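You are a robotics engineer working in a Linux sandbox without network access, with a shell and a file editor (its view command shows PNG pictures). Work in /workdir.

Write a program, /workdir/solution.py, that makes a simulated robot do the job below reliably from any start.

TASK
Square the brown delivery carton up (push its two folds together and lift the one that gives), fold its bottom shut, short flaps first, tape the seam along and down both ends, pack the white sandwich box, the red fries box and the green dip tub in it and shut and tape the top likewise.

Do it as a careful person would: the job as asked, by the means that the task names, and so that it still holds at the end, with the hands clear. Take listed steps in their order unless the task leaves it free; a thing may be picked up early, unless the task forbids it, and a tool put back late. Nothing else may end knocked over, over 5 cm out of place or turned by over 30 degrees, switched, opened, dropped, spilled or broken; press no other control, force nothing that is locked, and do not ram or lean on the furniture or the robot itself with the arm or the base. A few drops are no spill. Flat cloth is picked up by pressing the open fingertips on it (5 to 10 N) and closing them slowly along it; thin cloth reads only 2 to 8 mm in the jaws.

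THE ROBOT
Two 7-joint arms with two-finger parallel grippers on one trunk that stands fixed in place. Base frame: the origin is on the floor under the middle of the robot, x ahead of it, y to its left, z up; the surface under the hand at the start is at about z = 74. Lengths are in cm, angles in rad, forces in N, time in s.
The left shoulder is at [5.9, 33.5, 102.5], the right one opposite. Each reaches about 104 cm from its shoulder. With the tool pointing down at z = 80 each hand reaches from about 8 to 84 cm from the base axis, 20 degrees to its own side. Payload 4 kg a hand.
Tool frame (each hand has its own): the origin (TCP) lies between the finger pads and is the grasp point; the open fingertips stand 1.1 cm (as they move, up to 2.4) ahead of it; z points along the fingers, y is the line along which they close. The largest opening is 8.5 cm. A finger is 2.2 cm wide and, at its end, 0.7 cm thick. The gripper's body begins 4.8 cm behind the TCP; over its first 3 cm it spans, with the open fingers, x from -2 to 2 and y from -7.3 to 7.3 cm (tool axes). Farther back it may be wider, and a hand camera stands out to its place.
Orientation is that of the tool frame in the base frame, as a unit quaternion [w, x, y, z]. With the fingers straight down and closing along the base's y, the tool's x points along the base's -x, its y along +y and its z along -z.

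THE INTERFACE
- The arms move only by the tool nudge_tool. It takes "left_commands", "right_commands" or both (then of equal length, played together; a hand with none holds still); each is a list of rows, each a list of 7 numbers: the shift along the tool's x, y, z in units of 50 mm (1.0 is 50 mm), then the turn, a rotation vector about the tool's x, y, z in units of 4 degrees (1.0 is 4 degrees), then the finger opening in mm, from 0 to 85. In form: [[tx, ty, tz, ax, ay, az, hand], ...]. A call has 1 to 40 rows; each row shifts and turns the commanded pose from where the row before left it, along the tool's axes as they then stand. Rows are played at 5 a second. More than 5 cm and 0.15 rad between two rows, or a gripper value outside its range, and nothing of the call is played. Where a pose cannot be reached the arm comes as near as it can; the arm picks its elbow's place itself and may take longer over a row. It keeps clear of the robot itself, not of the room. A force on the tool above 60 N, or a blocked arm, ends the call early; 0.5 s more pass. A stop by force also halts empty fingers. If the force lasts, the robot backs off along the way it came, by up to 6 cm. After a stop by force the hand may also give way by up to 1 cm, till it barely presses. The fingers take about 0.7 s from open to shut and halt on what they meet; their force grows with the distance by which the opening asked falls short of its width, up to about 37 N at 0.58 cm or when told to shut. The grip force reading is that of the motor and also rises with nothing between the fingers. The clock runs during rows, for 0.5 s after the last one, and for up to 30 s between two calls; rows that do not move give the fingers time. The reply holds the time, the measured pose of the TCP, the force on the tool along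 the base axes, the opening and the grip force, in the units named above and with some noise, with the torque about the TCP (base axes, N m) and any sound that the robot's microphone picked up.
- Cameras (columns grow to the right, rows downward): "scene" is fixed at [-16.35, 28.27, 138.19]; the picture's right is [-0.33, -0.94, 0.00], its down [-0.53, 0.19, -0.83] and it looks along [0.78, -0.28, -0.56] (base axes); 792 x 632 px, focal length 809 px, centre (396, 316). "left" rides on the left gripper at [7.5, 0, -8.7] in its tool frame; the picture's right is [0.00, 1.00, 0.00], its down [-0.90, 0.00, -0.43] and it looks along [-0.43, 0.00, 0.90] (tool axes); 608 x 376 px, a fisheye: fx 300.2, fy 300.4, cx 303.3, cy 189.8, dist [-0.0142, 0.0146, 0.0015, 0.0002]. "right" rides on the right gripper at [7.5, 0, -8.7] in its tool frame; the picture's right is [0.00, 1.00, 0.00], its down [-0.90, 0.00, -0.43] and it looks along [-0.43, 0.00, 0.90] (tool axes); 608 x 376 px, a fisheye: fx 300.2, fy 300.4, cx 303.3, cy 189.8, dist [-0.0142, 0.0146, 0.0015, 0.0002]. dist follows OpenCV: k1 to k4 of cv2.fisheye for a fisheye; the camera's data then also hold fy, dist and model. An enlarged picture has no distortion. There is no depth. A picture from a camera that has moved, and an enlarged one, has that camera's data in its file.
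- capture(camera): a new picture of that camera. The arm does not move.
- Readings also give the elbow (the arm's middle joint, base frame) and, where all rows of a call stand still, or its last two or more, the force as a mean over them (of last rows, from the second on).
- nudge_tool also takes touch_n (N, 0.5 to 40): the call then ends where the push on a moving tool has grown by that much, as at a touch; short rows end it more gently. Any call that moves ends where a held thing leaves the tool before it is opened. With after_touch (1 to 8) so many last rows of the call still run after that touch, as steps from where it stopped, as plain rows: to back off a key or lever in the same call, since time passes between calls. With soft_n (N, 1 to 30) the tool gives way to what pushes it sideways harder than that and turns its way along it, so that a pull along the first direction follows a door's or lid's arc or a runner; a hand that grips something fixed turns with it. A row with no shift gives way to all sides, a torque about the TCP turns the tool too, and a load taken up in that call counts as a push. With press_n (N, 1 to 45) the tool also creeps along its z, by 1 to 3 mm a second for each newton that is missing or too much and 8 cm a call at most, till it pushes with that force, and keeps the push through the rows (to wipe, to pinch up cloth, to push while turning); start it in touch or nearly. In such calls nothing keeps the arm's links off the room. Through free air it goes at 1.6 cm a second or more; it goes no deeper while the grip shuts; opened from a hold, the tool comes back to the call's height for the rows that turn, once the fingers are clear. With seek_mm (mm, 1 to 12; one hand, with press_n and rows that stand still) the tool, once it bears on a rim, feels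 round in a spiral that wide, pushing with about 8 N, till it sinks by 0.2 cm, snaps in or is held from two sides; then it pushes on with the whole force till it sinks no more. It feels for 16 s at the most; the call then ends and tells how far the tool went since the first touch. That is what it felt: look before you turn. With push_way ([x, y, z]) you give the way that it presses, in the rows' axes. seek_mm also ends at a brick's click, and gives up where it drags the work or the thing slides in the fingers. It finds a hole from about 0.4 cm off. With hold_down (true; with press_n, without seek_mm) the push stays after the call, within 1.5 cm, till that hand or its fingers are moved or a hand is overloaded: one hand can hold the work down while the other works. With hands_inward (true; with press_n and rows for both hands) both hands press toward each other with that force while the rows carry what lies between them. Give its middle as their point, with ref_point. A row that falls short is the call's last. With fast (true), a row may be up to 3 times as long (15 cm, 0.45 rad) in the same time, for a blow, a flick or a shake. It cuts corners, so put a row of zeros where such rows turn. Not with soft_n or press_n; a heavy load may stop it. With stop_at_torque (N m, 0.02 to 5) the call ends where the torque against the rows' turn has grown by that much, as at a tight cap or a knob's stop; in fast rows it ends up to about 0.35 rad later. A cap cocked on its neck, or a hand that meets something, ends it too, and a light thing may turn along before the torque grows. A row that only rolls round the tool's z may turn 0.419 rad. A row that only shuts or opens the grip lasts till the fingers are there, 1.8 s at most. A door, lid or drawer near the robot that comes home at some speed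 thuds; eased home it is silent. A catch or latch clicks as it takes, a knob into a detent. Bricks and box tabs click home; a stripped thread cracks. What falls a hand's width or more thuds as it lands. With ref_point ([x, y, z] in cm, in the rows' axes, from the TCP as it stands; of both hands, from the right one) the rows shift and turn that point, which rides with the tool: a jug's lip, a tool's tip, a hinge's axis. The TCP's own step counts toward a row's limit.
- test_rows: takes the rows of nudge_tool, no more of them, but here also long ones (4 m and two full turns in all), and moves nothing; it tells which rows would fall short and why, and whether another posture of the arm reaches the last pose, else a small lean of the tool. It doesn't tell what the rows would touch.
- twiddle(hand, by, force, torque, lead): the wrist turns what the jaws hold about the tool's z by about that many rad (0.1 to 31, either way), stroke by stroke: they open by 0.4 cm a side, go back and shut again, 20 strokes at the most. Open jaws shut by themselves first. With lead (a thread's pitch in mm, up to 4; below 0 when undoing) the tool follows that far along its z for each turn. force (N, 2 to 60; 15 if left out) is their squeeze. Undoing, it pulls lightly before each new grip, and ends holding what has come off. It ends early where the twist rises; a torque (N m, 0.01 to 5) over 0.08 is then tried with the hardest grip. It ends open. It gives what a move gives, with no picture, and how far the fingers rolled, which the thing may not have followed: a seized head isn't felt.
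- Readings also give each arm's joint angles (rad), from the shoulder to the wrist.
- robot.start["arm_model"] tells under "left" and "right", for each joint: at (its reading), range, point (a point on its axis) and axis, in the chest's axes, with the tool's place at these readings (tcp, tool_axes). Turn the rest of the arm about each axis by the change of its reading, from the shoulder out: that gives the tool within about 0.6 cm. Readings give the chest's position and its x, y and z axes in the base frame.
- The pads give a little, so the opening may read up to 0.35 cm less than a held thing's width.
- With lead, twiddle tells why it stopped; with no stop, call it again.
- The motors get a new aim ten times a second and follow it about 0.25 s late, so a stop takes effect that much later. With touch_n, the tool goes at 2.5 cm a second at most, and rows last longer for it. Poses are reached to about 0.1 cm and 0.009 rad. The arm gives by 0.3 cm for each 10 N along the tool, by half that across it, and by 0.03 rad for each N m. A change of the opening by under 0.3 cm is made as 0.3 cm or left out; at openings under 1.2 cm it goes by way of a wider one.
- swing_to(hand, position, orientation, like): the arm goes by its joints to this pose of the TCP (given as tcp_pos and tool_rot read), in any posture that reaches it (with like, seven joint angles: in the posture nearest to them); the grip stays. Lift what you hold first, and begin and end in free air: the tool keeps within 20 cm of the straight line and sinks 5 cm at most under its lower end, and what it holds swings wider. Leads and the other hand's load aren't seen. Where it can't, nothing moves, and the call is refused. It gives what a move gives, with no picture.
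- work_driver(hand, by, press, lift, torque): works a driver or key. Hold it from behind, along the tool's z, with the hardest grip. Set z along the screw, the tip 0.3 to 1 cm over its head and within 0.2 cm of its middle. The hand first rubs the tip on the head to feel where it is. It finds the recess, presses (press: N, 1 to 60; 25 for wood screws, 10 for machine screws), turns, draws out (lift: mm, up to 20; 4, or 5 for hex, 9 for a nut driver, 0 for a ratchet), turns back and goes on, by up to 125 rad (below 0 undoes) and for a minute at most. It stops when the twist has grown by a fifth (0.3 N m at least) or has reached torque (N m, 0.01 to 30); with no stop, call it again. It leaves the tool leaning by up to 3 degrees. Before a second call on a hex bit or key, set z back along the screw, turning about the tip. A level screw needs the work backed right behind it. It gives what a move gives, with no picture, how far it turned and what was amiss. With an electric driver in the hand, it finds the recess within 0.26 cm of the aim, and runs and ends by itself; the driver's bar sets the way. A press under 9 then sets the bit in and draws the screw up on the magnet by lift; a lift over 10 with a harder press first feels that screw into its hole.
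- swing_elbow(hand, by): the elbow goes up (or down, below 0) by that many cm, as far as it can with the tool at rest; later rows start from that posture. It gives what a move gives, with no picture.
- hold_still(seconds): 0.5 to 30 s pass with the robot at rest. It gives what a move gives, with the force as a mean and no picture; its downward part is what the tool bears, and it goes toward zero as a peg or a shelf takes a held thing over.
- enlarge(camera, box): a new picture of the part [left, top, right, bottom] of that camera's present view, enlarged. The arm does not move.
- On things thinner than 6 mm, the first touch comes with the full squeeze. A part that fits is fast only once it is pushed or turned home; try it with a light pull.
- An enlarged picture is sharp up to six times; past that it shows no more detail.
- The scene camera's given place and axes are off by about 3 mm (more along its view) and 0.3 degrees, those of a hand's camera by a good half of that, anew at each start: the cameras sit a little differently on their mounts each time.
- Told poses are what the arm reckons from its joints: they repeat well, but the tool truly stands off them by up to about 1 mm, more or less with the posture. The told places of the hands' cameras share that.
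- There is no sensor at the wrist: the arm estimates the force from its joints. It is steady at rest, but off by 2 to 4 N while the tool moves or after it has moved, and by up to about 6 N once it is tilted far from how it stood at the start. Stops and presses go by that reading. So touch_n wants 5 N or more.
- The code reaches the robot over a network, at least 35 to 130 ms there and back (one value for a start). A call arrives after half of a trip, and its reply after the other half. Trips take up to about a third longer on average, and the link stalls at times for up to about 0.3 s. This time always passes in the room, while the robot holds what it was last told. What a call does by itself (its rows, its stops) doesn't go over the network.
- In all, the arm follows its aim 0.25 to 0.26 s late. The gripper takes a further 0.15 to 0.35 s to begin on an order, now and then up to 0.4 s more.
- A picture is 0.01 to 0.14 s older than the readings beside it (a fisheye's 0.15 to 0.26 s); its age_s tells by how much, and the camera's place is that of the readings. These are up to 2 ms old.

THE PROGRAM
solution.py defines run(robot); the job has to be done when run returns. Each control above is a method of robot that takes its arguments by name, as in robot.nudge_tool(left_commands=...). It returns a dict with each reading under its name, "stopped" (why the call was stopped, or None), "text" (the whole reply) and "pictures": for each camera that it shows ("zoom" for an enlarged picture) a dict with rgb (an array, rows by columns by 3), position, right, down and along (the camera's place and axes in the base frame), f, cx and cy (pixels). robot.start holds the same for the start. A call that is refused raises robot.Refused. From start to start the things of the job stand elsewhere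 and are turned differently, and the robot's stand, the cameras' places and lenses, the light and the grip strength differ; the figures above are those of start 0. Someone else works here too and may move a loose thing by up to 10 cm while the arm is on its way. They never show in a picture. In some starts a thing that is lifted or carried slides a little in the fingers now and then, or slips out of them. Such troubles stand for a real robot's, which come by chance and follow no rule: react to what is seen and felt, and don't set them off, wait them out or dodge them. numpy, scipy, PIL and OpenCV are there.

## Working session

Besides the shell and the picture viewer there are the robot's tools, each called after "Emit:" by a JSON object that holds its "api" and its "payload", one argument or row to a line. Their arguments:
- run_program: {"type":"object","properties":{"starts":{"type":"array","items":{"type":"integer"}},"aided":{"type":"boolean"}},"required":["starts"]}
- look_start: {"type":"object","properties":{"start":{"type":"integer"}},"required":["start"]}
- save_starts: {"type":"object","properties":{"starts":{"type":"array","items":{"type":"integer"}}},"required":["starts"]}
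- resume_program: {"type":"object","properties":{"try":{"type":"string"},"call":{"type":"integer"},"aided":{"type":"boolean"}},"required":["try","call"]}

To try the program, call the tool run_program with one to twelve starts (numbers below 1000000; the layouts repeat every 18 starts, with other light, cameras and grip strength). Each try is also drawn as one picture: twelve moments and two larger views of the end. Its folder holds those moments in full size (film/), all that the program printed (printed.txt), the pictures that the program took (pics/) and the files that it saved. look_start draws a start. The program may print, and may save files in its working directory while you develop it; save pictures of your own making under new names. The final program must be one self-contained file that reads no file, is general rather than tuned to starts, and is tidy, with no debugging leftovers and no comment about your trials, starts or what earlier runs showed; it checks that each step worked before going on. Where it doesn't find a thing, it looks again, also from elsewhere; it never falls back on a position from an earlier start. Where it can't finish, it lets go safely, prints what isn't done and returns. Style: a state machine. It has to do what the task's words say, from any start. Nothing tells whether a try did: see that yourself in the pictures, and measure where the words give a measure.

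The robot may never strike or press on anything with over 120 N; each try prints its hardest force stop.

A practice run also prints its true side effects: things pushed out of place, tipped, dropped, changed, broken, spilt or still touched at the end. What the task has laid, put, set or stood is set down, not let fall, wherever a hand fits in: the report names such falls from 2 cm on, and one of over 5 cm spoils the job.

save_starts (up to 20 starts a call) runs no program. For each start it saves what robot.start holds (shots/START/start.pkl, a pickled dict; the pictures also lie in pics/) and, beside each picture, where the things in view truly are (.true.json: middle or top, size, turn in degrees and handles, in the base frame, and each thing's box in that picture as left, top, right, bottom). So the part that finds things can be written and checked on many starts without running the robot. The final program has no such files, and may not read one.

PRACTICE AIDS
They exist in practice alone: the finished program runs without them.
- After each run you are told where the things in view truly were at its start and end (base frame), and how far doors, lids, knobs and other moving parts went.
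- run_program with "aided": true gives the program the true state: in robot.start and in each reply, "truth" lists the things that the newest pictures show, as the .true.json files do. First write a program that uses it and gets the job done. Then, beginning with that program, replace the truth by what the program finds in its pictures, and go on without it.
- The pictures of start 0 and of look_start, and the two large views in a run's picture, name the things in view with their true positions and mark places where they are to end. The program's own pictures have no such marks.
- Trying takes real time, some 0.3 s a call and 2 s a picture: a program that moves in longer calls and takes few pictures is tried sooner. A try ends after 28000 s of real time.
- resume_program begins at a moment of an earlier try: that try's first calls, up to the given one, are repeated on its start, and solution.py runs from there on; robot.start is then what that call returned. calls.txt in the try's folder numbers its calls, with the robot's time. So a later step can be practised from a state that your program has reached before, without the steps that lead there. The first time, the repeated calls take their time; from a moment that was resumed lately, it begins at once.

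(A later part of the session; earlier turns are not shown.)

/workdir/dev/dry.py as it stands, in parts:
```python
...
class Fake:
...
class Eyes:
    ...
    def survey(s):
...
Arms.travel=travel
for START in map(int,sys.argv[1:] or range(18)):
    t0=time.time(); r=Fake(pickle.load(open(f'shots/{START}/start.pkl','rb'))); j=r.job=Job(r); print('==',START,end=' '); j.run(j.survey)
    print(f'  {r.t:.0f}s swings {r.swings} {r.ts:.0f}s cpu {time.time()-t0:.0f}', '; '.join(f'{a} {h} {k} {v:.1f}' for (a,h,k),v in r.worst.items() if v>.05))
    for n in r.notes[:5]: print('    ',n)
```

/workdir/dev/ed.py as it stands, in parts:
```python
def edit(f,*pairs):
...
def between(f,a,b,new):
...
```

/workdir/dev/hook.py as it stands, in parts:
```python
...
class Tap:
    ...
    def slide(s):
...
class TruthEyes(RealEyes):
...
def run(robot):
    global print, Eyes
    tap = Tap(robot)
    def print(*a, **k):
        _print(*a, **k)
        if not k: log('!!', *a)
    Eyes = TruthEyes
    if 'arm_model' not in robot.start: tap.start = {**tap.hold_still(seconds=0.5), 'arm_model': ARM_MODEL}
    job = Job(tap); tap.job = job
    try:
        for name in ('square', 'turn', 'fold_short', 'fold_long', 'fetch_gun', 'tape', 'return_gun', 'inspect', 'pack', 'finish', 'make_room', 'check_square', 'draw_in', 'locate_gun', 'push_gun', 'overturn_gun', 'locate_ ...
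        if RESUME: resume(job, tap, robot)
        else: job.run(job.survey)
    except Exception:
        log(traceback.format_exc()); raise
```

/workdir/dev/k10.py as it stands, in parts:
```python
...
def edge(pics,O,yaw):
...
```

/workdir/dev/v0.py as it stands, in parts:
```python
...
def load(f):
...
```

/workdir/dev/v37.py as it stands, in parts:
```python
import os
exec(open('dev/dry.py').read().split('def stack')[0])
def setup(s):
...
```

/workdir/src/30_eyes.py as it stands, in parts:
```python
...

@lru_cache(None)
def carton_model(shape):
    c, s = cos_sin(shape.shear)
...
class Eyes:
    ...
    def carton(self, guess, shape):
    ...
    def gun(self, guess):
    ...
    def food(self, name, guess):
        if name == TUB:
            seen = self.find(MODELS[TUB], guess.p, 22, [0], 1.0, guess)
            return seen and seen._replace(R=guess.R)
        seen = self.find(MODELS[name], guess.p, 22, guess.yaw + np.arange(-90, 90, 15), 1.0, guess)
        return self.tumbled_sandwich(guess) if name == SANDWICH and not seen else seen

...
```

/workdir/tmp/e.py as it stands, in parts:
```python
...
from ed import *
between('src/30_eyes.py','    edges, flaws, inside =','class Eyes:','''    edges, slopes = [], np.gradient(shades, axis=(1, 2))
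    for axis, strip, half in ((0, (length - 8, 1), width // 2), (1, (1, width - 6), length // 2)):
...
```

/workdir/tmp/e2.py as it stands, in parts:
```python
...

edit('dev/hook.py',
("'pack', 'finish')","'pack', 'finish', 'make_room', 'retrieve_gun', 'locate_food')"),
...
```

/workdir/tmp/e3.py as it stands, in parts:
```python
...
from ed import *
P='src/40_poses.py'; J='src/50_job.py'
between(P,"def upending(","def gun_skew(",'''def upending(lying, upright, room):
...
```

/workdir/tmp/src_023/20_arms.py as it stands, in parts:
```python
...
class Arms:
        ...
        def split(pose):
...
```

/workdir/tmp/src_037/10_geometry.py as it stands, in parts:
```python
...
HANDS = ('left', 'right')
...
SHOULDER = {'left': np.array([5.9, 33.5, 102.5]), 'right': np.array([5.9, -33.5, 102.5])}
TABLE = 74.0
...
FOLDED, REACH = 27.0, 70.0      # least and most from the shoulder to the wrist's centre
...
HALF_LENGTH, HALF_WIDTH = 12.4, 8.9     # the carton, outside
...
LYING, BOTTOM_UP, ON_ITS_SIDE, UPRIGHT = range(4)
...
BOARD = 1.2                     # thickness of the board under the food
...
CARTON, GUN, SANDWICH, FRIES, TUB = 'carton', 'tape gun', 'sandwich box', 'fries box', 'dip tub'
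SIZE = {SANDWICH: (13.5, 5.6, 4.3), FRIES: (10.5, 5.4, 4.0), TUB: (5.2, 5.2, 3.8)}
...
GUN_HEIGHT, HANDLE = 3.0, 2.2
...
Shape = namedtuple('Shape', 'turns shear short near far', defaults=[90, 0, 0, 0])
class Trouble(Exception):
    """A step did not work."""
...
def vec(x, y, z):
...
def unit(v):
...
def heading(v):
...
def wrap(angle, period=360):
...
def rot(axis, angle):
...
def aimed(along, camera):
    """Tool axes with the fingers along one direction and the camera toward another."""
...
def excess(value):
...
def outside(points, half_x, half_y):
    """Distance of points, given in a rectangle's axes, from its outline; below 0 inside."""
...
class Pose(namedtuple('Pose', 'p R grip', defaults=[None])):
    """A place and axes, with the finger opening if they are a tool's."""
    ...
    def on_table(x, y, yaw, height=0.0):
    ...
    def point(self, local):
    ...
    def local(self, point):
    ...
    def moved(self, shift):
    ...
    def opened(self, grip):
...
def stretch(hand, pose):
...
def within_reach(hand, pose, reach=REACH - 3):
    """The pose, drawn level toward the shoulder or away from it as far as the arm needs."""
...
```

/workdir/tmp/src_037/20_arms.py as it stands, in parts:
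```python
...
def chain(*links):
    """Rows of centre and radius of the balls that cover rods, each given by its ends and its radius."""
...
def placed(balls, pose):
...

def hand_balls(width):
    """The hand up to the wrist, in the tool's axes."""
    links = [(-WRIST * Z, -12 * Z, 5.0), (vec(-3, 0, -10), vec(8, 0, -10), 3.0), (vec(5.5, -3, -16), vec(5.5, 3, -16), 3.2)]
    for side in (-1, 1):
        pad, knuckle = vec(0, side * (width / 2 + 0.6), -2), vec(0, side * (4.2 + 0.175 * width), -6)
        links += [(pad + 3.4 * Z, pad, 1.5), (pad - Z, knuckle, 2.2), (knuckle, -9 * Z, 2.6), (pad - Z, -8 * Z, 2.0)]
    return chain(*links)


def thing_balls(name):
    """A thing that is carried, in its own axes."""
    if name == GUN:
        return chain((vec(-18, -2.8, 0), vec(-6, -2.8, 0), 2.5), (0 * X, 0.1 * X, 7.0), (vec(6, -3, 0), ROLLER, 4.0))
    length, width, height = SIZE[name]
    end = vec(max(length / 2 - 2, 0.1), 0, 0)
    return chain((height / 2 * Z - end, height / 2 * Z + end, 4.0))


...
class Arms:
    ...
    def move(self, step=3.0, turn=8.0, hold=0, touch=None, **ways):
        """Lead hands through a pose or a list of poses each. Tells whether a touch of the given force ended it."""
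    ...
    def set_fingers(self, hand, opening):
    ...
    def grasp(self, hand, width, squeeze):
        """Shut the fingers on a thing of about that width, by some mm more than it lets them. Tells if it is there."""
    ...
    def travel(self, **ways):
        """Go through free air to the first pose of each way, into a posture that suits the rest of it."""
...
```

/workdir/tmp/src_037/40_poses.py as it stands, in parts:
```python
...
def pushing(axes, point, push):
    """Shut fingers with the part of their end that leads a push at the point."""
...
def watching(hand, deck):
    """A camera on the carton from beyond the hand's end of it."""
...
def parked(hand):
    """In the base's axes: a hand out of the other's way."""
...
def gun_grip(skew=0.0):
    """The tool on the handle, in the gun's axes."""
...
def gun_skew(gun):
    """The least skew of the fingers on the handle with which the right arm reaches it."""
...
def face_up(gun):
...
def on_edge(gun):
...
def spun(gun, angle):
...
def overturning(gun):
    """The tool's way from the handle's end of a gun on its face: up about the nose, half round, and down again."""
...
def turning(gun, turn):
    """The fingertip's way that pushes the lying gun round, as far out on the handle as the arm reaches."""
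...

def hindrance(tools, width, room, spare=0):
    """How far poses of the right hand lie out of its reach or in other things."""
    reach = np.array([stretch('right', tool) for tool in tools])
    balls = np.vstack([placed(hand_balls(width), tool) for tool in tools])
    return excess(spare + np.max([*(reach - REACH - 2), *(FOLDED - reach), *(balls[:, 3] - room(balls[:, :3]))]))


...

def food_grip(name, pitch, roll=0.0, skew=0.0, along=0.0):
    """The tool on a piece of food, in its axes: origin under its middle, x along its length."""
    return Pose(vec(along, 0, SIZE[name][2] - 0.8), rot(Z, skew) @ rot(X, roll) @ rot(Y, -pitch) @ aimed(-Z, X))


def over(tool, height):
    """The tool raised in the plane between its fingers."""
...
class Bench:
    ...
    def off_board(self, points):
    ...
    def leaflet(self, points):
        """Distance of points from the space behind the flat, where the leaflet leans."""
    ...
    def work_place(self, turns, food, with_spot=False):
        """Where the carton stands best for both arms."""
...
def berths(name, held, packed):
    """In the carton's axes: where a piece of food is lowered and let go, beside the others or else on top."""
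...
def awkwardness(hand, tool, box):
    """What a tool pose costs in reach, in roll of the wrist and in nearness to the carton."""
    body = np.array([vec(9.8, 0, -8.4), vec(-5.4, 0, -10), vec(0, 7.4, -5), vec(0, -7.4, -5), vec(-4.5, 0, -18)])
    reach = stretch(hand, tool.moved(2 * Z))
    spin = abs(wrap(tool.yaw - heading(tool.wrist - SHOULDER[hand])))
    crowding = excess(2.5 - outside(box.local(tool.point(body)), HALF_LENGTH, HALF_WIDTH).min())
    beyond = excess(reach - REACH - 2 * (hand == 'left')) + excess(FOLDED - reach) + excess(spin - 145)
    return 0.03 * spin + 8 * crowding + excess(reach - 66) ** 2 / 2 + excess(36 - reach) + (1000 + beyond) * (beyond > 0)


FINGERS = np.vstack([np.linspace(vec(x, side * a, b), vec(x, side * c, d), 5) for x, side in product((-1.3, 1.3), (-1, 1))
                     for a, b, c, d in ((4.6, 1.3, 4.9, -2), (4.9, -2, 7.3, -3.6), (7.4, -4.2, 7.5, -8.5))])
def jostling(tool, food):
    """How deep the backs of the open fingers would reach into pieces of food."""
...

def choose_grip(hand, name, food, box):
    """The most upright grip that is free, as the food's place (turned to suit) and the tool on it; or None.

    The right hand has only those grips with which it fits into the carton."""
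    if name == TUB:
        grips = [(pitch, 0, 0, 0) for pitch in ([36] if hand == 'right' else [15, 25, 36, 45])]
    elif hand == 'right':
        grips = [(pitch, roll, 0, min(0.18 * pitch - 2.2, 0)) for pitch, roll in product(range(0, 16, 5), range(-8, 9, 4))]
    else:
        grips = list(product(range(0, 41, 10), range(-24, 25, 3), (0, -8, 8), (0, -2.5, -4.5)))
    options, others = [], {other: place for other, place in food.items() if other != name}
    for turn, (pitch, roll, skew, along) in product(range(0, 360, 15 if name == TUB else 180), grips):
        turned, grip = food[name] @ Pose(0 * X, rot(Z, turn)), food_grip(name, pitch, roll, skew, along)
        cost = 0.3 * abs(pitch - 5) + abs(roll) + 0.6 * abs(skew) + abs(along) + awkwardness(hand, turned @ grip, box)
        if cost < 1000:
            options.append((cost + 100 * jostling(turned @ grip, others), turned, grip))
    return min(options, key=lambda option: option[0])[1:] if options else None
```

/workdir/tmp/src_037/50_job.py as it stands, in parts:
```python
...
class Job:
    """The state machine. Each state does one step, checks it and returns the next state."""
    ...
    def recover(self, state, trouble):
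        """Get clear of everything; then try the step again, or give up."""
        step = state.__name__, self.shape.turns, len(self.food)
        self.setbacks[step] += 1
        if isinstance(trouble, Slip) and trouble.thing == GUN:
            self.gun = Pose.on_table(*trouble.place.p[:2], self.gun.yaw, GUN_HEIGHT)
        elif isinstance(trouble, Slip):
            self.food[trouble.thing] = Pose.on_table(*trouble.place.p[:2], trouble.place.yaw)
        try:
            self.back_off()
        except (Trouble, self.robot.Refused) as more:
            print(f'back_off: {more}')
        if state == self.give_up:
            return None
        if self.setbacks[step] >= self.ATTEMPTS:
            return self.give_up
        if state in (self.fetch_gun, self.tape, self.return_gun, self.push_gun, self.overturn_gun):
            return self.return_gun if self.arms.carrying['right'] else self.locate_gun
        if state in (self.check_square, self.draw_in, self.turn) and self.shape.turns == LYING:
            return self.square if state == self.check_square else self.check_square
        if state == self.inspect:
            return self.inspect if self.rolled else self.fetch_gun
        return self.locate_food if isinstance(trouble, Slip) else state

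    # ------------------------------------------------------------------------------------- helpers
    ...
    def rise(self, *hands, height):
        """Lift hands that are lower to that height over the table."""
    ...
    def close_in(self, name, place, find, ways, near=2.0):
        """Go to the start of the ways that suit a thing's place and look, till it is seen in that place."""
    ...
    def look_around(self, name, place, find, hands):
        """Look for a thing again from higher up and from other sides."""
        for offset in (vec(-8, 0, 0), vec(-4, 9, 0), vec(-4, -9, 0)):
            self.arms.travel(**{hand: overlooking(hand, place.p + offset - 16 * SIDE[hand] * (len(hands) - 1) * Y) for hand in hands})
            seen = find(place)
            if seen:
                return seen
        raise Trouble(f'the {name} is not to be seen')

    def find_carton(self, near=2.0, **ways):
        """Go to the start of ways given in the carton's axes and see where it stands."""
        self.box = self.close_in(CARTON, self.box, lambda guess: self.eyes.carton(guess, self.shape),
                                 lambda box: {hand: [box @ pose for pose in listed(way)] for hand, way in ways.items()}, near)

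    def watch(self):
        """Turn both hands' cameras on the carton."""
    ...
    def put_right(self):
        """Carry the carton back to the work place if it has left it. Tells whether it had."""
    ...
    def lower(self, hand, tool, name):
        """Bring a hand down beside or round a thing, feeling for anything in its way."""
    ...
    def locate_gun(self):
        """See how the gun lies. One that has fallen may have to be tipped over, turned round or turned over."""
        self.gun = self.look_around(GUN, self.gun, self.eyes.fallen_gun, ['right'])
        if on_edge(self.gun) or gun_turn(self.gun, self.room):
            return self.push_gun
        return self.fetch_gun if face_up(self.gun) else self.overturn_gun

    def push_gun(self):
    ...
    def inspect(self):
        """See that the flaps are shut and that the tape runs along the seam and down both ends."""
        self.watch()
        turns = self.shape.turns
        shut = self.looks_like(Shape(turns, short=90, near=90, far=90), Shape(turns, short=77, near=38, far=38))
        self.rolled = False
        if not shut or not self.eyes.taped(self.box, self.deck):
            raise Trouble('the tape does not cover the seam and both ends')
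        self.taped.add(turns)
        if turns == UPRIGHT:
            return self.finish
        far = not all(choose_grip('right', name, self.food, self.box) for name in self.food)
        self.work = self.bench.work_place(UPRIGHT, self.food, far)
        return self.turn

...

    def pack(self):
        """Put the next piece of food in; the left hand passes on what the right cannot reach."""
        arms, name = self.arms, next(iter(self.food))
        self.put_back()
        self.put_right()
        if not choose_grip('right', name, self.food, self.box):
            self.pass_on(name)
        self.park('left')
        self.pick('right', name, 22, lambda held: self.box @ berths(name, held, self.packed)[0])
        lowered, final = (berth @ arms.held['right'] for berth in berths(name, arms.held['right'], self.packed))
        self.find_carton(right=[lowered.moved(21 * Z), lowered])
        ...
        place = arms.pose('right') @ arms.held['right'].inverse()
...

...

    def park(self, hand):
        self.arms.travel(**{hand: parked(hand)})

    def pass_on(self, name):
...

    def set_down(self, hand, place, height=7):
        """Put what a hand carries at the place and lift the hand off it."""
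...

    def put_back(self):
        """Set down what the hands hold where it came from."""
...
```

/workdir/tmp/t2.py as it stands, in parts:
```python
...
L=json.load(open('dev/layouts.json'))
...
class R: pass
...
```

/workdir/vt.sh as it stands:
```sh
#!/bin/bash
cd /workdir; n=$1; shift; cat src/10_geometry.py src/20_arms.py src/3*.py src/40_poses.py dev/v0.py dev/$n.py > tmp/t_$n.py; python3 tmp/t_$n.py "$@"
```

View /workdir/tmp/m.png

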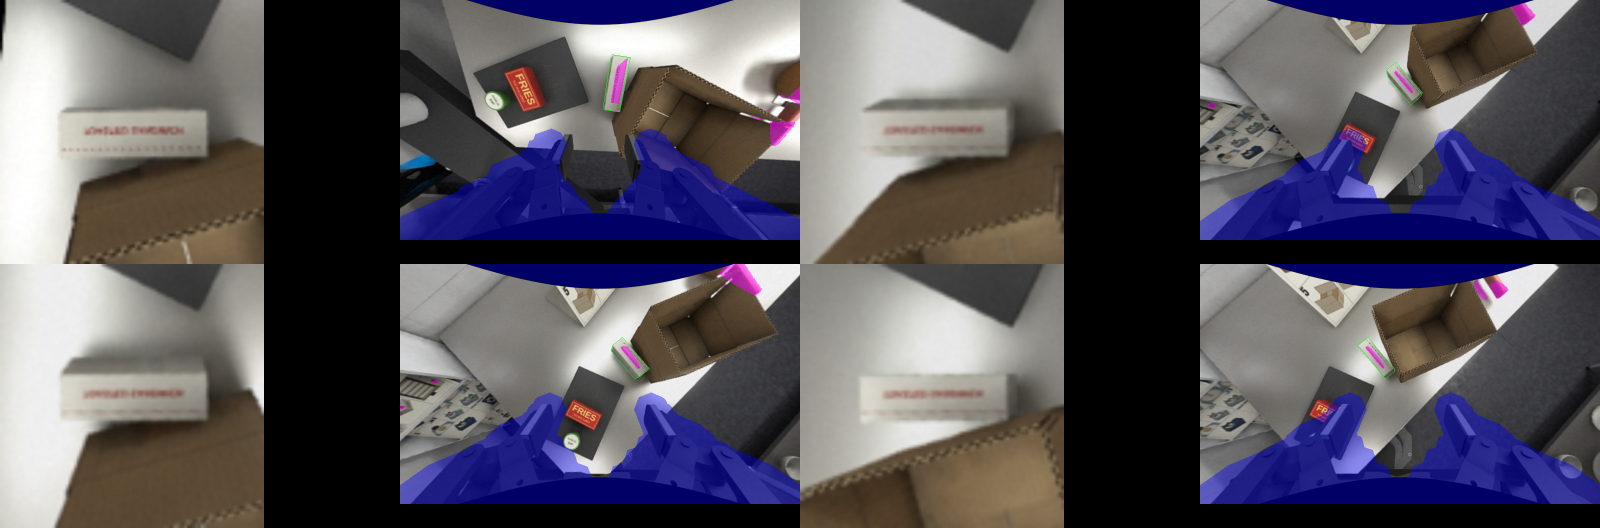

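```bash
cd /workdir && cp -r src tmp/src_038 && cat dev/ed.py && python3 - <<'P'
import sys; sys.path.insert(0,'dev')
from ed import *
f='src/40_poses.py'
between(f,'def hindrance(tools','def food_grip(','''def hindrance(hand, tools, width, room, spare=0):
    """How far poses of a hand lie out of its reach, or it and its forearm in other things."""
    reach = np.array([stretch(hand, tool) for tool in tools])
    balls = np.vstack([part for tool in tools for part in (placed(hand_balls(width), tool), forearm_balls(hand, tool))])
    return excess(spare + np.max([*(reach - REACH - 2), *(FOLDED - reach), *(balls[:, 3] - room(balls[:, :3]))]))


def gun_turn(gun, room):
    """The least turn of the lying gun after which the right hand can take it, or None if the hand can give it none."""
    def taking(place, spare):
        return hindrance('right', [place @ gun_grip(gun_skew(place))] if face_up(gun) else sum(overturning(place), []), 5.5, room, spare)

    def pushing_round(turn):
        swept = np.vstack([placed(thing_balls(GUN), spun(gun, angle)) for angle in np.linspace(turn / 8, turn, 8)])
        return excess(np.max(swept[:, 3] - 1 - room(swept[:, :3]))) or hindrance('right', turning(gun, turn), 0, room, 1)

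    if not taking(gun, 0):
        return 0
    turns = (side * angle for angle in range(15, 241, 15) for side in (-1, 1))
    return next((turn for turn in turns if not taking(spun(gun, turn), 4) and not pushing_round(turn)), None)


def sliding(hand, top, shift, room):
    """A fingertip's way down onto a thing's top and on by a shift, as upright as reach and room allow; or None."""
    bearing = heading(top - SHOULDER[hand])
    for pitch, aside in sorted(product(range(10, 61, 10), range(-90, 91, 30)), key=lambda lean: lean[0] + 0.3 * abs(lean[1])):
        tip = pushing(rot(Z, bearing + aside) @ rot(Y, -pitch) @ aimed(-Z, X), top - unit(shift), -Z)
        way = [tip.moved(5 * Z), tip, tip.moved(shift / 2), tip.moved(shift)]
        if not hindrance(hand, way, 0, room, 0.5):
            return way
    return None


@lru_cache(None)
''')
edit(f,('def food_grip(','def food_grip('))
s=open(f).read()
i=s.index('def choose_grip(')
s=s[:i]+'''def choose_grip(hand, name, food, box, room, packing=False):
    """The most upright grip that is free, as the food's place (turned to suit) and the tool on it; or None.

    For packing there are only those grips with which the hand fits into the carton."""
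    if name == TUB:
        grips = [(pitch, 0, 0, 0) for pitch in ([36] if packing else [15, 25, 36, 45, 55])]
    elif packing:
        grips = [(pitch, roll, 0, min(0.18 * pitch - 2.2, 0)) for pitch, roll in product(range(0, 16, 5), range(-8, 9, 4))]
    else:
        grips = product(range(0, 51, 10), range(-24, 25, 3), (0, -8, 8), (0, -2.5, -4.5))
    options, others = [], {other: place for other, place in food.items() if other != name}
    stands = [food[name] @ Pose(0 * X, rot(Z, turn)) for turn in range(0, 360, 15 if name == TUB else 180)]
    for turned, (pitch, roll, skew, along) in product(stands, grips):
        grip = food_grip(name, pitch, roll, skew, along)
        cost = 0.3 * abs(pitch - 5) + abs(roll) + 0.6 * abs(skew) + abs(along) + awkwardness(hand, turned @ grip, box)
        if cost < 1000 and (depth := jostling(turned @ grip, others)) < 0.2:
            options.append((cost + 100 * depth, turned, grip))
    return next(((turned, grip) for _, turned, grip in sorted(options, key=lambda option: option[0])
                 if not hindrance(hand, [turned @ grip, over(turned @ grip, 8)], 7.8, room)), None)
'''
s=s.replace('''    reach = stretch(hand, tool.moved(2 * Z))
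    spin = abs(wrap(tool.yaw - heading(tool.wrist - SHOULDER[hand])))
    crowding = excess(2.5 - outside(box.local(tool.point(body)), HALF_LENGTH, HALF_WIDTH).min())
    beyond = excess(reach - REACH - 2 * (hand == 'left')) + excess(FOLDED - reach) + excess(spin - 145)
    return 0.03 * spin + 8 * crowding + excess(reach - 66) ** 2 / 2 + excess(36 - reach) + (1000 + beyond) * (beyond > 0)
''','''    reach = stretch(hand, tool.moved(2 * Z))
    spin = abs(wrap(tool.yaw - heading(tool.wrist - SHOULDER[hand])))
    beyond = excess(reach - REACH - 2 * (hand == 'left')) + excess(FOLDED - reach) + excess(spin - 145)
    if beyond:
        return 1000 + beyond
    crowding = excess(2.5 - outside(box.local(tool.point(body)), HALF_LENGTH, HALF_WIDTH).min())
    return 0.03 * spin + 8 * crowding + excess(reach - 66) ** 2 / 2 + excess(36 - reach)
''')
open(f,'w').write(s)

f='src/20_arms.py'
edit(f,('def hand_balls(width):','@lru_cache(None)\ndef hand_balls(width):'),
('def thing_balls(name):','''def forearm_balls(hand, tool):
    """The forearm that goes with a pose of the tool; it rises toward the elbow as far as the arm is bent."""
    arm = SHOULDER[hand] - tool.wrist
    return chain((tool.wrist, tool.wrist + 0.4 * arm + 0.35 * np.sqrt(excess(73 ** 2 - arm @ arm)) * Z, 5.0))


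@lru_cache(None)
def thing_balls(name):'''))

f='src/50_job.py'
edit(f,
("""        if state in (self.fetch_gun, self.tape, self.return_gun, self.push_gun, self.overturn_gun):""",
 """        if state in (self.fetch_gun, self.tape, self.return_gun, self.push_gun, self.slide_gun, self.overturn_gun):"""),
("""        return self.locate_food if isinstance(trouble, Slip) else state
""","""        if state in (self.pack, self.put_in, self.pass_on, self.slide_food):
            return self.pack if any(self.arms.carrying.values()) else self.locate_food
        return state
"""),
("""        for offset in (vec(-8, 0, 0), vec(-4, 9, 0), vec(-4, -9, 0)):""",
 """        for offset in (vec(-8, 0, 0), vec(-4, 9, 0), vec(-4, -9, 0), vec(18, 6, 0), vec(14, -18, 0)):"""),
("""    def find_carton(self, near=2.0, **ways):""",'''    def slide(self, name, place, hands, handy):
        """Slide a thing by a fingertip on its top, the shortest free way to a place that is handy."""
        balls, top = placed(thing_balls(name), place), place.p + (SIZE[name][2] if name in SIZE else GUN_HEIGHT) * Z

        def gap(shift):
            points = balls[:, :3] + shift
            gaps = [self.room(points), self.bench.edge.local(points)[:, 1], np.abs(self.bench.off_board(points)),
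                    *(outside(other.local(points), SIZE[n][0] / 2, SIZE[n][1] / 2) for n, other in self.food.items() if n != name)]
            if name != GUN:
                gaps.append(outside(self.gun.local(points) + 4 * X, 15, 7))
            return np.min(gaps - balls[:, 3])

        for length, angle in product((3, 6, 10, 15, 21), range(0, 360, 20)):
            shift = length * rot(Z, angle) @ X
            if min(gap(share * shift) for share in np.linspace(0.1, 1, 7)) > min(gap(0 * X), 0) - 0.2:
                ways = {hand: way for hand in hands if (way := sliding(hand, top, shift, self.room))}
                if ways and handy(place.moved(0.75 * shift)):
                    break
        else:
            raise Trouble(f'the {name} lies where no hand gets at it')
        arms, hand = self.arms, min(ways, key=lambda hand: ways[hand][0].R[2, 2])
        self.stand_by(hand)
        arms.travel(**{hand: ways[hand]})
        if not arms.move(step=0.3, touch=6, **{hand: ways[hand][1].moved(-2 * Z)}):
            raise Trouble(f'the fingertip misses the {name}')
        pressed = arms.aim[hand].moved(-(0.35 if name == GUN else 0.15) * Z)
        arms.move(step=0.6, hold=1, **{hand: [pressed, pressed.moved(shift), pressed.moved(shift + 3 * Z)]})
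        self.rise(hand, height=18)
        return place.moved(shift)

    def stand_by(self, hand):
        """Take the other hand out of this one's way."""
        if hand == 'right':
            self.arms.travel(left=parked('left'))
        else:
            self.arms.travel(right=within_reach('right', self.box @ watching('right', self.deck)))

    def find_carton(self, near=2.0, **ways):'''),
('''        """See how the gun lies. One that has fallen may have to be tipped over, turned round or turned over."""
        self.gun = self.look_around(GUN, self.gun, self.eyes.fallen_gun, ['right'])
        if on_edge(self.gun) or gun_turn(self.gun, self.room):
            return self.push_gun
        return self.fetch_gun if face_up(self.gun) else self.overturn_gun
''','''        """See how the gun lies. One that has fallen may have to be tipped over, slid, turned round or turned over."""
        self.gun = self.look_around(GUN, self.gun, self.eyes.fallen_gun, ['right'])
        if on_edge(self.gun) or (turn := gun_turn(self.gun, self.room)):
            return self.push_gun
        return self.slide_gun if turn is None else self.fetch_gun if face_up(self.gun) else self.overturn_gun

    def slide_gun(self):
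        self.gun = self.slide(GUN, self.gun, ['right'], lambda place: gun_turn(place, self.room) is not None)
        return self.locate_gun
'''),
("""        far = not all(choose_grip('right', name, self.food, self.box) for name in self.food)""",
 """        far = not all(self.grip('right', name, {name: place}, packing=True) for name, place in self.food.items())"""))
between(f,'    def pack(self):','        lowered, final = (berth','''    def grip(self, hand, name, food, packing=False):
        return choose_grip(hand, name, food, self.box, self.room, packing)

    def pack(self):
        """Choose how to go on with the next piece of food: it may first have to be passed on, or slid to where it can be."""
        name = next(iter(self.food))
        self.put_back()
        self.put_right()
        if self.grip('right', name, self.food, packing=True):
            return self.put_in
        return self.pass_on if any(self.grip(hand, name, self.food) for hand in HANDS) else self.slide_food

    def put_in(self):
        arms, name = self.arms, next(iter(self.food))
        self.pick('right', name, 22, lambda held: self.box @ berths(name, held, self.packed)[0], packing=True)
''')
between(f,'    def park(self, hand):','    def set_down(','''    def pass_on(self):
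        """Take a piece of food by any grip and set it down beside the carton."""
        name = next(iter(self.food))
        hand = 'left' if self.grip('left', name, self.food) else 'right'
        lift = 8 if self.box.local(self.food[name].p)[0] < -HALF_LENGTH else 22

        def spot(held):
            turns = range(0, 360, 15 if name == TUB else 180)
            return min((self.bench.spot(self.box) @ Pose(0 * X, rot(Z, turn)) for turn in turns),
                       key=lambda place: awkwardness(hand, place @ held, self.box))

        self.pick(hand, name, lift, spot)
        place = spot(self.arms.held[hand])
        self.set_down(hand, place, lift - 1)
        self.food[name] = place
        return self.pack

    def slide_food(self):
        name = next(iter(self.food))
        self.food[name] = self.slide(name, self.food[name], HANDS,
                                     lambda place: any(self.grip(hand, name, {**self.food, name: place}) for hand in HANDS))
        return self.locate_food

    def pick(self, hand, name, lift, goal, packing=False):
        """Take a piece of food and lift it, in a posture that suits the place to which a grip takes it."""
        arms = self.arms

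        def grip(place):
            self.food[name] = place
            choice = self.grip(hand, name, self.food, packing)
            if not choice:
                raise Trouble(f'the {hand} hand has no grip on the {name} where it lies')
            return choice

        def way(place):
            turned, held = grip(place)
            aloft = [within_reach(hand, (end @ held).moved(lift * Z)) for end in (turned, goal(held))]
            return {hand: [over(turned @ held, 8).opened(78), turned @ held, *aloft, goal(held) @ held]}

        self.stand_by(hand)
        place = self.close_in(name, self.food[name], lambda guess: self.eyes.food(name, guess), way)
        self.food.update({other: self.eyes.food(other, guess) or guess for other, guess in self.food.items() if other != name})
        self.food[name], held = grip(place)
        tool = self.food[name] @ held
        arms.travel(**{hand: [over(tool, 5), *way(self.food[name])[hand][1:]]})
        self.lower(hand, tool, name)
        if not arms.grasp(hand, SIZE[name][1], 5):
            arms.set_fingers(hand, 78)
            raise Trouble(f'the fingers missed the {name}')
        arms.carrying[hand], arms.held[hand] = name, held
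        arms.shift(step=0.7, **{hand: 2 * Z})
        self.rise(hand, height=tool.p[2] - TABLE + lift)

''')
edit('src/30_eyes.py',("guess.p, 22, [0], 1.0, guess)","guess.p, 40, [0], 1.0, guess)"))
edit('dev/hook.py',("'overturn_gun', 'locate_food')","'overturn_gun', 'locate_food', 'put_in', 'pass_on', 'slide_food', 'slide_gun')"))
P
grep -n 'park\b\|park(' src/*; python3 --version
cat > dev/v31.py <<'E'
NOMAIN=1
exec(open('dev/v37.py').read())
def room_of(box,b,shape):
    def room(points):
        corners = np.vstack(carton_model(shape)['brown'])
        beyond = np.abs(box.local(points) - (corners.max(0) + corners.min(0)) / 2) - np.ptp(corners, axis=0) / 2
        return np.minimum(np.linalg.norm(excess(beyond), axis=1) + np.minimum(beyond.max(1), 0), b.leaflet(points))
    return room
for s in range(18):
    b,f=setup(s); t0=time.time()
    w=b.work_place(BOTTOM_UP,f); far=not all(choose_grip('right',n,{n:f[n]},w,room_of(w,b,Shape(1,90,90,90,90)),True) for n in f); w=b.work_place(UPRIGHT,f,far); o=f'{s} {w.p[:2]} {w.yaw:.0f}'; room=room_of(w,b,Shape(3))
    for n in list(f):
        c=choose_grip('right',n,f,w,room,True); h='r'
        if not c: c=choose_grip('left',n,f,w,room); h='l'
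        if not c: o+=f' {n[:3]} NONE'; f.pop(n); continue
        t,g=c; f.pop(n)
        o+=f' {n[:3]} {h} j{jostling(t@g,f):.2f} tilt{np.degrees(np.arccos(-(t@g).R[2,2])):.0f}'
        if h=='l' and not choose_grip('right',n,{**f,n:b.spot(w)},w,room,True): o+=' NOSPOT'
    print(o,f'{time.time()-t0:.1f}s')
E
./vt.sh v31
```

```text
def edit(f,*pairs):
    f='/workdir/'+f; s=open(f).read()
    for a,b in pairs:
        assert s.count(a)>=1,(f,a)
        s=s.replace(a,b)
    open(f,'w').write(s)
def between(f,a,b,new):
    f='/workdir/'+f; s=open(f).read(); i=s.index(a); j=s.index(b,i) if b else len(s)
    open(f,'w').write(s[:i]+new+s[j:])
Python 3.13.15
0 [ 66. -12.] -62 san r j0.00 tilt10 fri r j0.00 tilt16 dip r j0.00 tilt36 0.4s
1 [ 61. -23.] -68 san l j0.00 tilt30 fri l j0.00 tilt20 dip l j0.00 tilt25 1.1s
2 [ 68. -12.] -62 san l j0.00 tilt0 fri r j0.00 tilt17 dip r j0.00 tilt36 0.8s
3 [ 66. -16.] -62 san r j0.00 tilt5 fri r j0.00 tilt5 dip r j0.00 tilt36 0.3s
4 [ 63. -20.] -65 san r j0.00 tilt5 fri r j0.00 tilt5 dip r j0.00 tilt36 0.3s
5 [ 63. -20.] -65 san r j0.00 tilt5 fri r j0.00 tilt5 dip r j0.00 tilt36 0.3s
6 [ 66. -18.] -65 san l j0.00 tilt0 fri r j0.00 tilt5 dip r j0.00 tilt36 0.7s
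7 [ 60. -24.] -68 san l j0.00 tilt27 fri l j0.00 tilt16 dip r j0.00 tilt36 0.7s
8 [ 64. -20.] -65 san r j0.00 tilt5 fri r j0.00 tilt5 dip r j0.00 tilt36 0.4s
9 [ 61. -23.] -68 san l j0.00 tilt10 fri l j0.00 tilt20 dip r j0.00 tilt36 1.0s
10 [ 63. -20.] -65 san r j0.00 tilt15 fri r j0.00 tilt10 dip r j0.00 tilt36 0.4s
11 [ 66. -16.] -65 san r j0.00 tilt5 fri r j0.00 tilt16 dip r j0.00 tilt36 0.4s
12 [ 57. -27.] -68 san r j0.00 tilt15 fri l j0.00 tilt10 dip r j0.00 tilt36 0.9s
13 [ 64. -20.] -65 san r j0.00 tilt5 fri r j0.00 tilt5 dip r j0.00 tilt36 0.4s
14 [ 61. -23.] -68 san l j0.00 tilt10 fri l j0.00 tilt20 dip r j0.00 tilt36 0.9s
15 [ 65. -22.] -65 san l j0.00 tilt29 fri l j0.00 tilt12 dip r j0.00 tilt36 0.9s
16 [ 63. -20.] -65 san r j0.00 tilt5 fri r j0.00 tilt5 dip r j0.00 tilt36 0.4s
17 [ 65. -16.] -65 san r j0.00 tilt5 fri r j0.00 tilt5 dip r j0.00 tilt36 0.4s
```

```bash
cd /workdir && cat > dev/dry3.py <<'E'
# random lies of food and gun: how does the dry job go on from there
src=open('dev/dry.py').read().split('for START in')[0]; exec(src)
rng=np.random.default_rng(int(sys.argv[2])); KIND=sys.argv[1]
Fake_n=Fake.nudge_tool
def nudge(s,touch_n=None,**c):
    r=Fake_n(s,touch_n,**c)
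    if touch_n==6: r['stopped']='touch as was asked'
    return r
Fake.nudge_tool=nudge
for k in range(int(sys.argv[3])):
    START=int(rng.integers(18)); t0=time.time()
    r=Fake(pickle.load(open(f'shots/{START}/start.pkl','rb'))); j=r.job=Job(r); j.survey(); b=j.bench; trace=[]
    if KIND=='food':
        j.shape=Shape(UPRIGHT); j.box=j.work=b.work_place(UPRIGHT,j.food,True); names=list(j.food); i=int(rng.integers(3)); name=names[i]
        for n in names[:i]: j.food.pop(n)
        while True:
            p=j.food[name].p+rng.uniform(0,1)*(j.box.p-j.food[name].p)+vec(*rng.normal(0,14 if name==TUB else 8,2),0)
            pl=Pose.on_table(*p[:2],rng.uniform(-180,180),BOARD*(b.off_board(p)<0)); B=placed(thing_balls(name),pl)[:,:3]
            if min(j.room(B).min(),b.edge.local(B)[:,1].min(),np.abs(b.off_board(B)).min()+1.5,*(outside(o.local(B),SIZE[n][0]/2,SIZE[n][1]/2).min() for n,o in j.food.items() if n!=name))>2.8: break
        j.food[name]=pl; state=j.pack; end='put_in'; j.watch()
    else:
        name=GUN; j.shape=Shape(BOTTOM_UP,90,90,90,90); j.box=j.work=b.work_place(BOTTOM_UP,j.food); j.gun_home=j.gun
        while True:
            p=j.box.point(vec(28,4,0)+vec(*rng.normal(0,11,2),0)); pl=Pose.on_table(*p[:2],rng.uniform(-180,180),3); B=placed(thing_balls(GUN),pl)
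            if (j.room(B[:,:3])-B[:,3]).min()>-1 and b.edge.local(p)[1]>4: break
        j.gun=pl; state=j.locate_gun; end='fetch_gun'; j.watch()
        Eyes.fallen_gun=lambda s,g:g
    o=f'{START:2} {name[:4]} {j.box.local(pl.p)[:2].round(0)} yaw {wrap(pl.yaw-j.box.yaw):4.0f} r{np.linalg.norm((pl.p-SHOULDER["right"])[:2]):3.0f}:'
    for _ in range(12):
        n=state.__name__; o+=' '+n
        if n==end: break
        try:
            if n=='push_gun': t=np.clip(gun_turn(j.gun,j.room),-90,90)
            state=state()
            if n=='push_gun': j.gun=spun(j.gun,t); o+=f'({t})'
            if n=='slide_gun': o+=f'{j.box.local(j.gun.p)[:2].round(0)}'
        except Trouble as t: o+=f' !! {t}'; break
    print(o.replace(' locate_gun','').replace(' locate_food','').replace(' pack',''),f'[{time.time()-t0:.0f}s]','; '.join(f'{a} {h} {k} {v:.1f}' for (a,h,k),v in r.worst.items() if v>1),*r.notes[:2],flush=True)
E
cat > dry3.sh <<'E'
#!/bin/bash
cd /workdir; cat src/*.py > tmp/t_dry$$.py; echo 'import os' >> tmp/t_dry$$.py; cat dev/v0.py dev/dry3.py >> tmp/t_dry$$.py; OMP_NUM_THREADS=1 python3 tmp/t_dry$$.py "$@"; rm tmp/t_dry$$.py
E
chmod +x dry3.sh; (./dry3.sh food 1 40 > tmp/d1.txt 2>&1 &  ./dry3.sh gun 1 40 > tmp/d2.txt 2>&1; wait); cut -c1-230 tmp/d1.txt; cut -c1-230 tmp/d2.txt
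```

```text
 8 frie [-17.   6.] yaw  109 r 64: pass_on put_in [3s] pick<pass_on l risk 3.3
 8 dip  [-25.  11.] yaw   75 r 70: put_in [1s] 
15 frie [-22.  11.] yaw   69 r 69: put_in [1s] 
17 dip  [-33.  12.] yaw  165 r 74: put_in [1s] 
15 sand [-2. 18.] yaw -176 r 77: pass_on put_in [3s] pick<pass_on l risk 4.0
 5 sand [-22. -16.] yaw   17 r 42: put_in [1s] 
 2 sand [-25.  12.] yaw   -5 r 78: pass_on put_in [3s] 
16 frie [-25. -17.] yaw   23 r 40: put_in [1s] 
16 sand [-30. -10.] yaw  -43 r 47: put_in [1s] 
 8 dip  [-94.   3.] yaw -169 r101: pass_on put_in [2s] 
 3 frie [-27.  -2.] yaw  146 r 61: put_in [1s] 
 1 frie [-18.  16.] yaw  -13 r 71: put_in [1s] 
 7 sand [-15.  30.] yaw   81 r 84: pass_on put_in [2s] 
 5 frie [-20. -14.] yaw  -21 r 43: put_in [1s] 
11 sand [-26. -10.] yaw -157 r 55: put_in [1s] 
 2 sand [-20.  -0.] yaw -109 r 65: put_in [1s] 
 8 sand [-26.  13.] yaw   38 r 72: put_in [1s] 
14 frie [-25.  32.] yaw  -66 r 88: pass_on put_in [2s] 
13 dip  [-23.  -4.] yaw -177 r 55: put_in [1s] 
 5 dip  [-51. -24.] yaw   39 r 49: put_in [1s] 
17 sand [-39. -16.] yaw   26 r 50: put_in [1s] 
 2 frie [-28. -12.] yaw  144 r 56: put_in [1s] 
 7 dip  [-50.  12.] yaw   38 r 76: put_in [1s] 
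 9 dip  [-8. 19.] yaw   29 r 74: put_in [1s] 
10 frie [-31.  17.] yaw  -66 r 77: pass_on put_in [3s] 
15 frie [-23.  18.] yaw   27 r 77: pass_on put_in [2s] 
16 sand [-6. 13.] yaw  172 r 70: slide_food !! the sandwich box lies where no hand gets at it [3s] 
 6 sand [-42.  18.] yaw -157 r 85: pass_on put_in [3s] 
10 sand [-8. 15.] yaw -161 r 73: slide_food pass_on put_in [8s] 
 3 sand [-27.   4.] yaw   97 r 67: put_in [1s] 
11 frie [-39.  -3.] yaw  103 r 66: put_in [1s] 
 0 dip  [-19.  12.] yaw -130 r 76: put_in [1s] 
10 dip  [-59.  -6.] yaw -150 r 70: put_in [1s] 
 0 dip  [-71.  -7.] yaw  -86 r 84: put_in [1s] 
 2 dip  [-26.  -1.] yaw   77 r 66: put_in [1s] 
 9 frie [ 2. 16.] yaw   17 r 72: slide_food pass_on put_in [4s]  LADEN SWING ['set_down', 'pass_on'] left fries box [ 0.4  1.  -0.1  0.8 -0.9  0.8  0.7] -> [ 0.2  0.9 -1.2  1.8 -1.3 -1.5  0.5]
10 frie [-27.   7.] yaw   64 r 67: put_in [1s] 
 3 sand [-24.  10.] yaw   15 r 72: put_in [1s] 
 4 frie [ 1. 15.] yaw -141 r 73: slide_food !! the fries box lies where no hand gets at it [3s] 
 2 frie [-19.  -6.] yaw   71 r 59: put_in [1s] 
 8 tape [37.  8.] yaw -133 r 80: push_gun(-90) fetch_gun [2s] 
 9 tape [26. -1.] yaw   51 r 65: fetch_gun [1s] 
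17 tape [28.  1.] yaw   60 r 71: fetch_gun [1s] 
 2 tape [26. -1.] yaw  -60 r 71: slide_gun[40.  5.] push_gun(90) fetch_gun [6s] 
 5 tape [27. 27.] yaw  109 r 92: fetch_gun [1s] 
17 tape [30.  5.] yaw -168 r 76: push_gun(-75) fetch_gun [2s] 
 3 tape [29.  4.] yaw  -62 r 75: slide_gun[38.  9.] push_gun(90) push_gun(30) fetch_gun [6s] 
10 tape [35. 14.] yaw  168 r 84: push_gun(-75) fetch_gun [2s] 
15 tape [31. -7.] yaw -174 r 67: slide_gun[28. -6.] push_gun(-60) fetch_gun [3s] 
 3 tape [30. -1.] yaw  115 r 70: fetch_gun [1s] 
15 tape [25. -5.] yaw   97 r 65: fetch_gun [1s] 
14 tape [27.  1.] yaw   40 r 67: slide_gun[28. -2.] fetch_gun [2s] 
10 tape [26.  4.] yaw  146 r 72: fetch_gun [1s] 
 1 tape [ 45. -13.] yaw   19 r 68: fetch_gun [1s] 
 5 tape [24. 10.] yaw  164 r 75: push_gun(-45) fetch_gun [1s] 
 8 tape [31.  2.] yaw  100 r 72: fetch_gun [1s] 
 6 tape [25.  9.] yaw  -61 r 77: slide_gun !! the tape gun lies where no hand gets at it [1s] 
16 tape [25. -3.] yaw   27 r 66: slide_gun[39.  3.] fetch_gun [5s] 
12 tape [60. 14.] yaw  109 r 94: slide_gun[54. 13.] fetch_gun [6s] 
16 tape [30. -1.] yaw   46 r 70: fetch_gun [1s] 
 8 tape [40.  6.] yaw  170 r 81: push_gun(-75) fetch_gun [2s] 
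 6 tape [26.  0.] yaw   69 r 69: fetch_gun [1s] 
13 tape [36.  0.] yaw  -67 r 75: push_gun(90) push_gun(15) fetch_gun [2s] 
 2 tape [32.  8.] yaw  124 r 82: fetch_gun [1s] 
11 tape [33.  7.] yaw  -72 r 78: slide_gun[34. 10.] push_gun(-90) push_gun(-90) fetch_gun [4s] 
15 tape [32.  0.] yaw   24 r 73: slide_gun[29. -5.] fetch_gun [3s] 
 2 tape [20. -4.] yaw  -85 r 65: slide_gun[40.  4.] push_gun(90) push_gun(45) fetch_gun [6s] 
 0 tape [26. -1.] yaw  -95 r 68: slide_gun[32.  1.] push_gun(-90) push_gun(-60) fetch_gun [5s] 
10 tape [32. 14.] yaw  119 r 83: fetch_gun [1s] 
 6 tape [24.  2.] yaw   92 r 70: fetch_gun [1s] 
 5 tape [41.  4.] yaw  175 r 80: push_gun(-75) fetch_gun [2s] 
14 tape [31. -8.] yaw   83 r 62: fetch_gun [1s] 
16 tape [38.  4.] yaw  109 r 79: fetch_gun [1s] 
 3 tape [37.  9.] yaw -175 r 82: push_gun(-90) fetch_gun [2s] 
10 tape [41. 12.] yaw   12 r 86: push_gun(30) fetch_gun [1s] 
 0 tape [33. 12.] yaw  -71 r 83: push_gun(-90) slide_gun[31. 10.] slide_gun[29.  8.] push_gun(-90) fetch_gun [5s] 
 4 tape [22. 19.] yaw   14 r 82: slide_gun !! the tape gun lies where no hand gets at it [3s] 
17 tape [45.  4.] yaw  -79 r 83: push_gun(90) fetch_gun [2s] 
 2 tape [36.  3.] yaw  -15 r 79: push_gun(60) fetch_gun [2s] 
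 8 tape [38.  8.] yaw  -82 r 81: push_gun(90) push_gun(45) fetch_gun [2s] 
```

```bash
cd /workdir && cat > dev/v40.py <<'E'
NOMAIN=1
exec(open('dev/v37.py').read())
for s in range(18):
    b,f=setup(s); t=[x for g in glob.glob(f'shots/{s}/pics/*.true.json') for x in (lambda j:j if isinstance(j,list) else j.get('things',j))(json.load(open(g))) if 'carton leaflet' in x['name']]
    t=t or [v for k,v in L[str(s)].items() if 'carton leaflet' in k]
    if t:
        t=t[0]; P=Pose.on_table(*t['centre'][:2],t['yaw']); c=P.point([vec(-t['size'][0]/2,-t['size'][1]/2,0),vec(t['size'][0]/2,-t['size'][1]/2,0)])
        print(s,b.flat.local(np.array(t['centre'])),round(t['yaw']-b.flat.yaw),t['size'],t.get('tilt'),'front corners',b.flat.local(c)[:,:2].ravel(),'edge',b.edge.local(c)[:,1], round(t['yaw']-b.edge.yaw))
    else: print(s)
E
./vt.sh v40
```

```text
0
1
2
3
4 [ 8.56 36.98 13.3 ] 0 [42.0, 19.3, 26.5] 0 front corners [-12.44  27.33  29.56  27.33] edge [46.58 46.58] 0
5
6
7
8
9
10
11
12
13
14
15
16
17
```

```bash
cd /workdir && cat > dev/v40.py <<'E'
NOMAIN=1
exec(open('dev/v37.py').read())
got={}
for f in glob.glob('runs/*/states.json'):
    s=int(f.split('start')[1].split('/')[0])%18
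    if s in got: continue
    for st in json.load(open(f)).values():
        if 'carton leaflet' in st['truth']: got[s]=st['truth']['carton leaflet']; break
for s in range(18):
    b,f=setup(s); t=got.get(s)
    if t:
        P=Pose.on_table(*t['centre'][:2],t['yaw']); c=P.point([vec(-t['size'][0]/2,-t['size'][1]/2,0),vec(t['size'][0]/2,-t['size'][1]/2,0)])
        print(s,b.flat.local(np.array(t['centre'])),round(t['yaw']-b.flat.yaw),'front corners',b.flat.local(c)[:,:2].ravel(),'edge',b.edge.local(c)[:,1], round(t['yaw']-b.edge.yaw))
    else: print(s)
E
./vt.sh v40
```

```text
0 [ 3.95 39.31 13.3 ] 2 front corners [-16.7   28.93  25.28  30.4 ] edge [51.92 41.76] -14
1 [ 4.66 39.62 13.3 ] 6 front corners [-15.22  27.82  26.55  32.21] edge [48.36 46.16] -3
2 [20.34 37.39 13.3 ] 3 front corners [-0.12 26.65 41.82 28.85] edge [44.87 44.87] 0
3 [11.29 30.92 13.3 ] -6 front corners [-10.6   23.52  31.17  19.13] edge [47.58 43.92] -5
4 [ 8.56 36.98 13.3 ] 0 front corners [-12.44  27.33  29.56  27.33] edge [46.58 46.58] 0
5 [14.71 37.57 13.3 ] -4 front corners [-6.91 29.41 34.99 26.48] edge [43.83 49.68] 8
6 [ 8.97 38.82 13.3 ] 6 front corners [-10.91  27.03  30.86  31.42] edge [46.28 44.82] -2
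7 [-0.5  39.72 13.3 ] 5 front corners [-20.58  28.27  21.26  31.93] edge [47.67 44.01] -5
8 [ 8.84 35.66 13.3 ] 23 front corners [-6.72 18.57 31.94 34.98] edge [40.33 51.2 ] 15
9 [ 8.43 35.26 13.3 ] -6 front corners [-13.47  27.85  28.3   23.46] edge [52.91 40.63] -17
10 [ 2.01 37.05 13.3 ] 10 front corners [-16.99  23.9   24.37  31.19] edge [46.48 46.48] 0
11 [-1.21 38.35 13.3 ] 16 front corners [-18.74  23.28  21.64  34.86] edge [43.67 46.6 ] 4
12 [ 8.3 37.2 13.3] 1 front corners [-12.53  27.18  29.47  27.92] edge [46.18 46.92] 1
13 [ 8.56 36.98 13.3 ] 0 front corners [-12.44  27.33  29.56  27.33] edge [46.08 46.08] 0
14 [ 8.5 37.  13.3] 0 front corners [-12.5   27.35  29.5   27.35] edge [46.1 46.1] 0
15 [ 8.5 37.  13.3] 0 front corners [-12.5   27.35  29.5   27.35] edge [46.1 46.1] 0
16 [ 8.56 36.98 13.3 ] 0 front corners [-12.44  27.33  29.56  27.33] edge [46.33 46.33] 0
17 [-1.86 41.98 13.3 ] 4 front corners [-22.14  30.88  19.76  33.81] edge [44.63 47.56] 4
```

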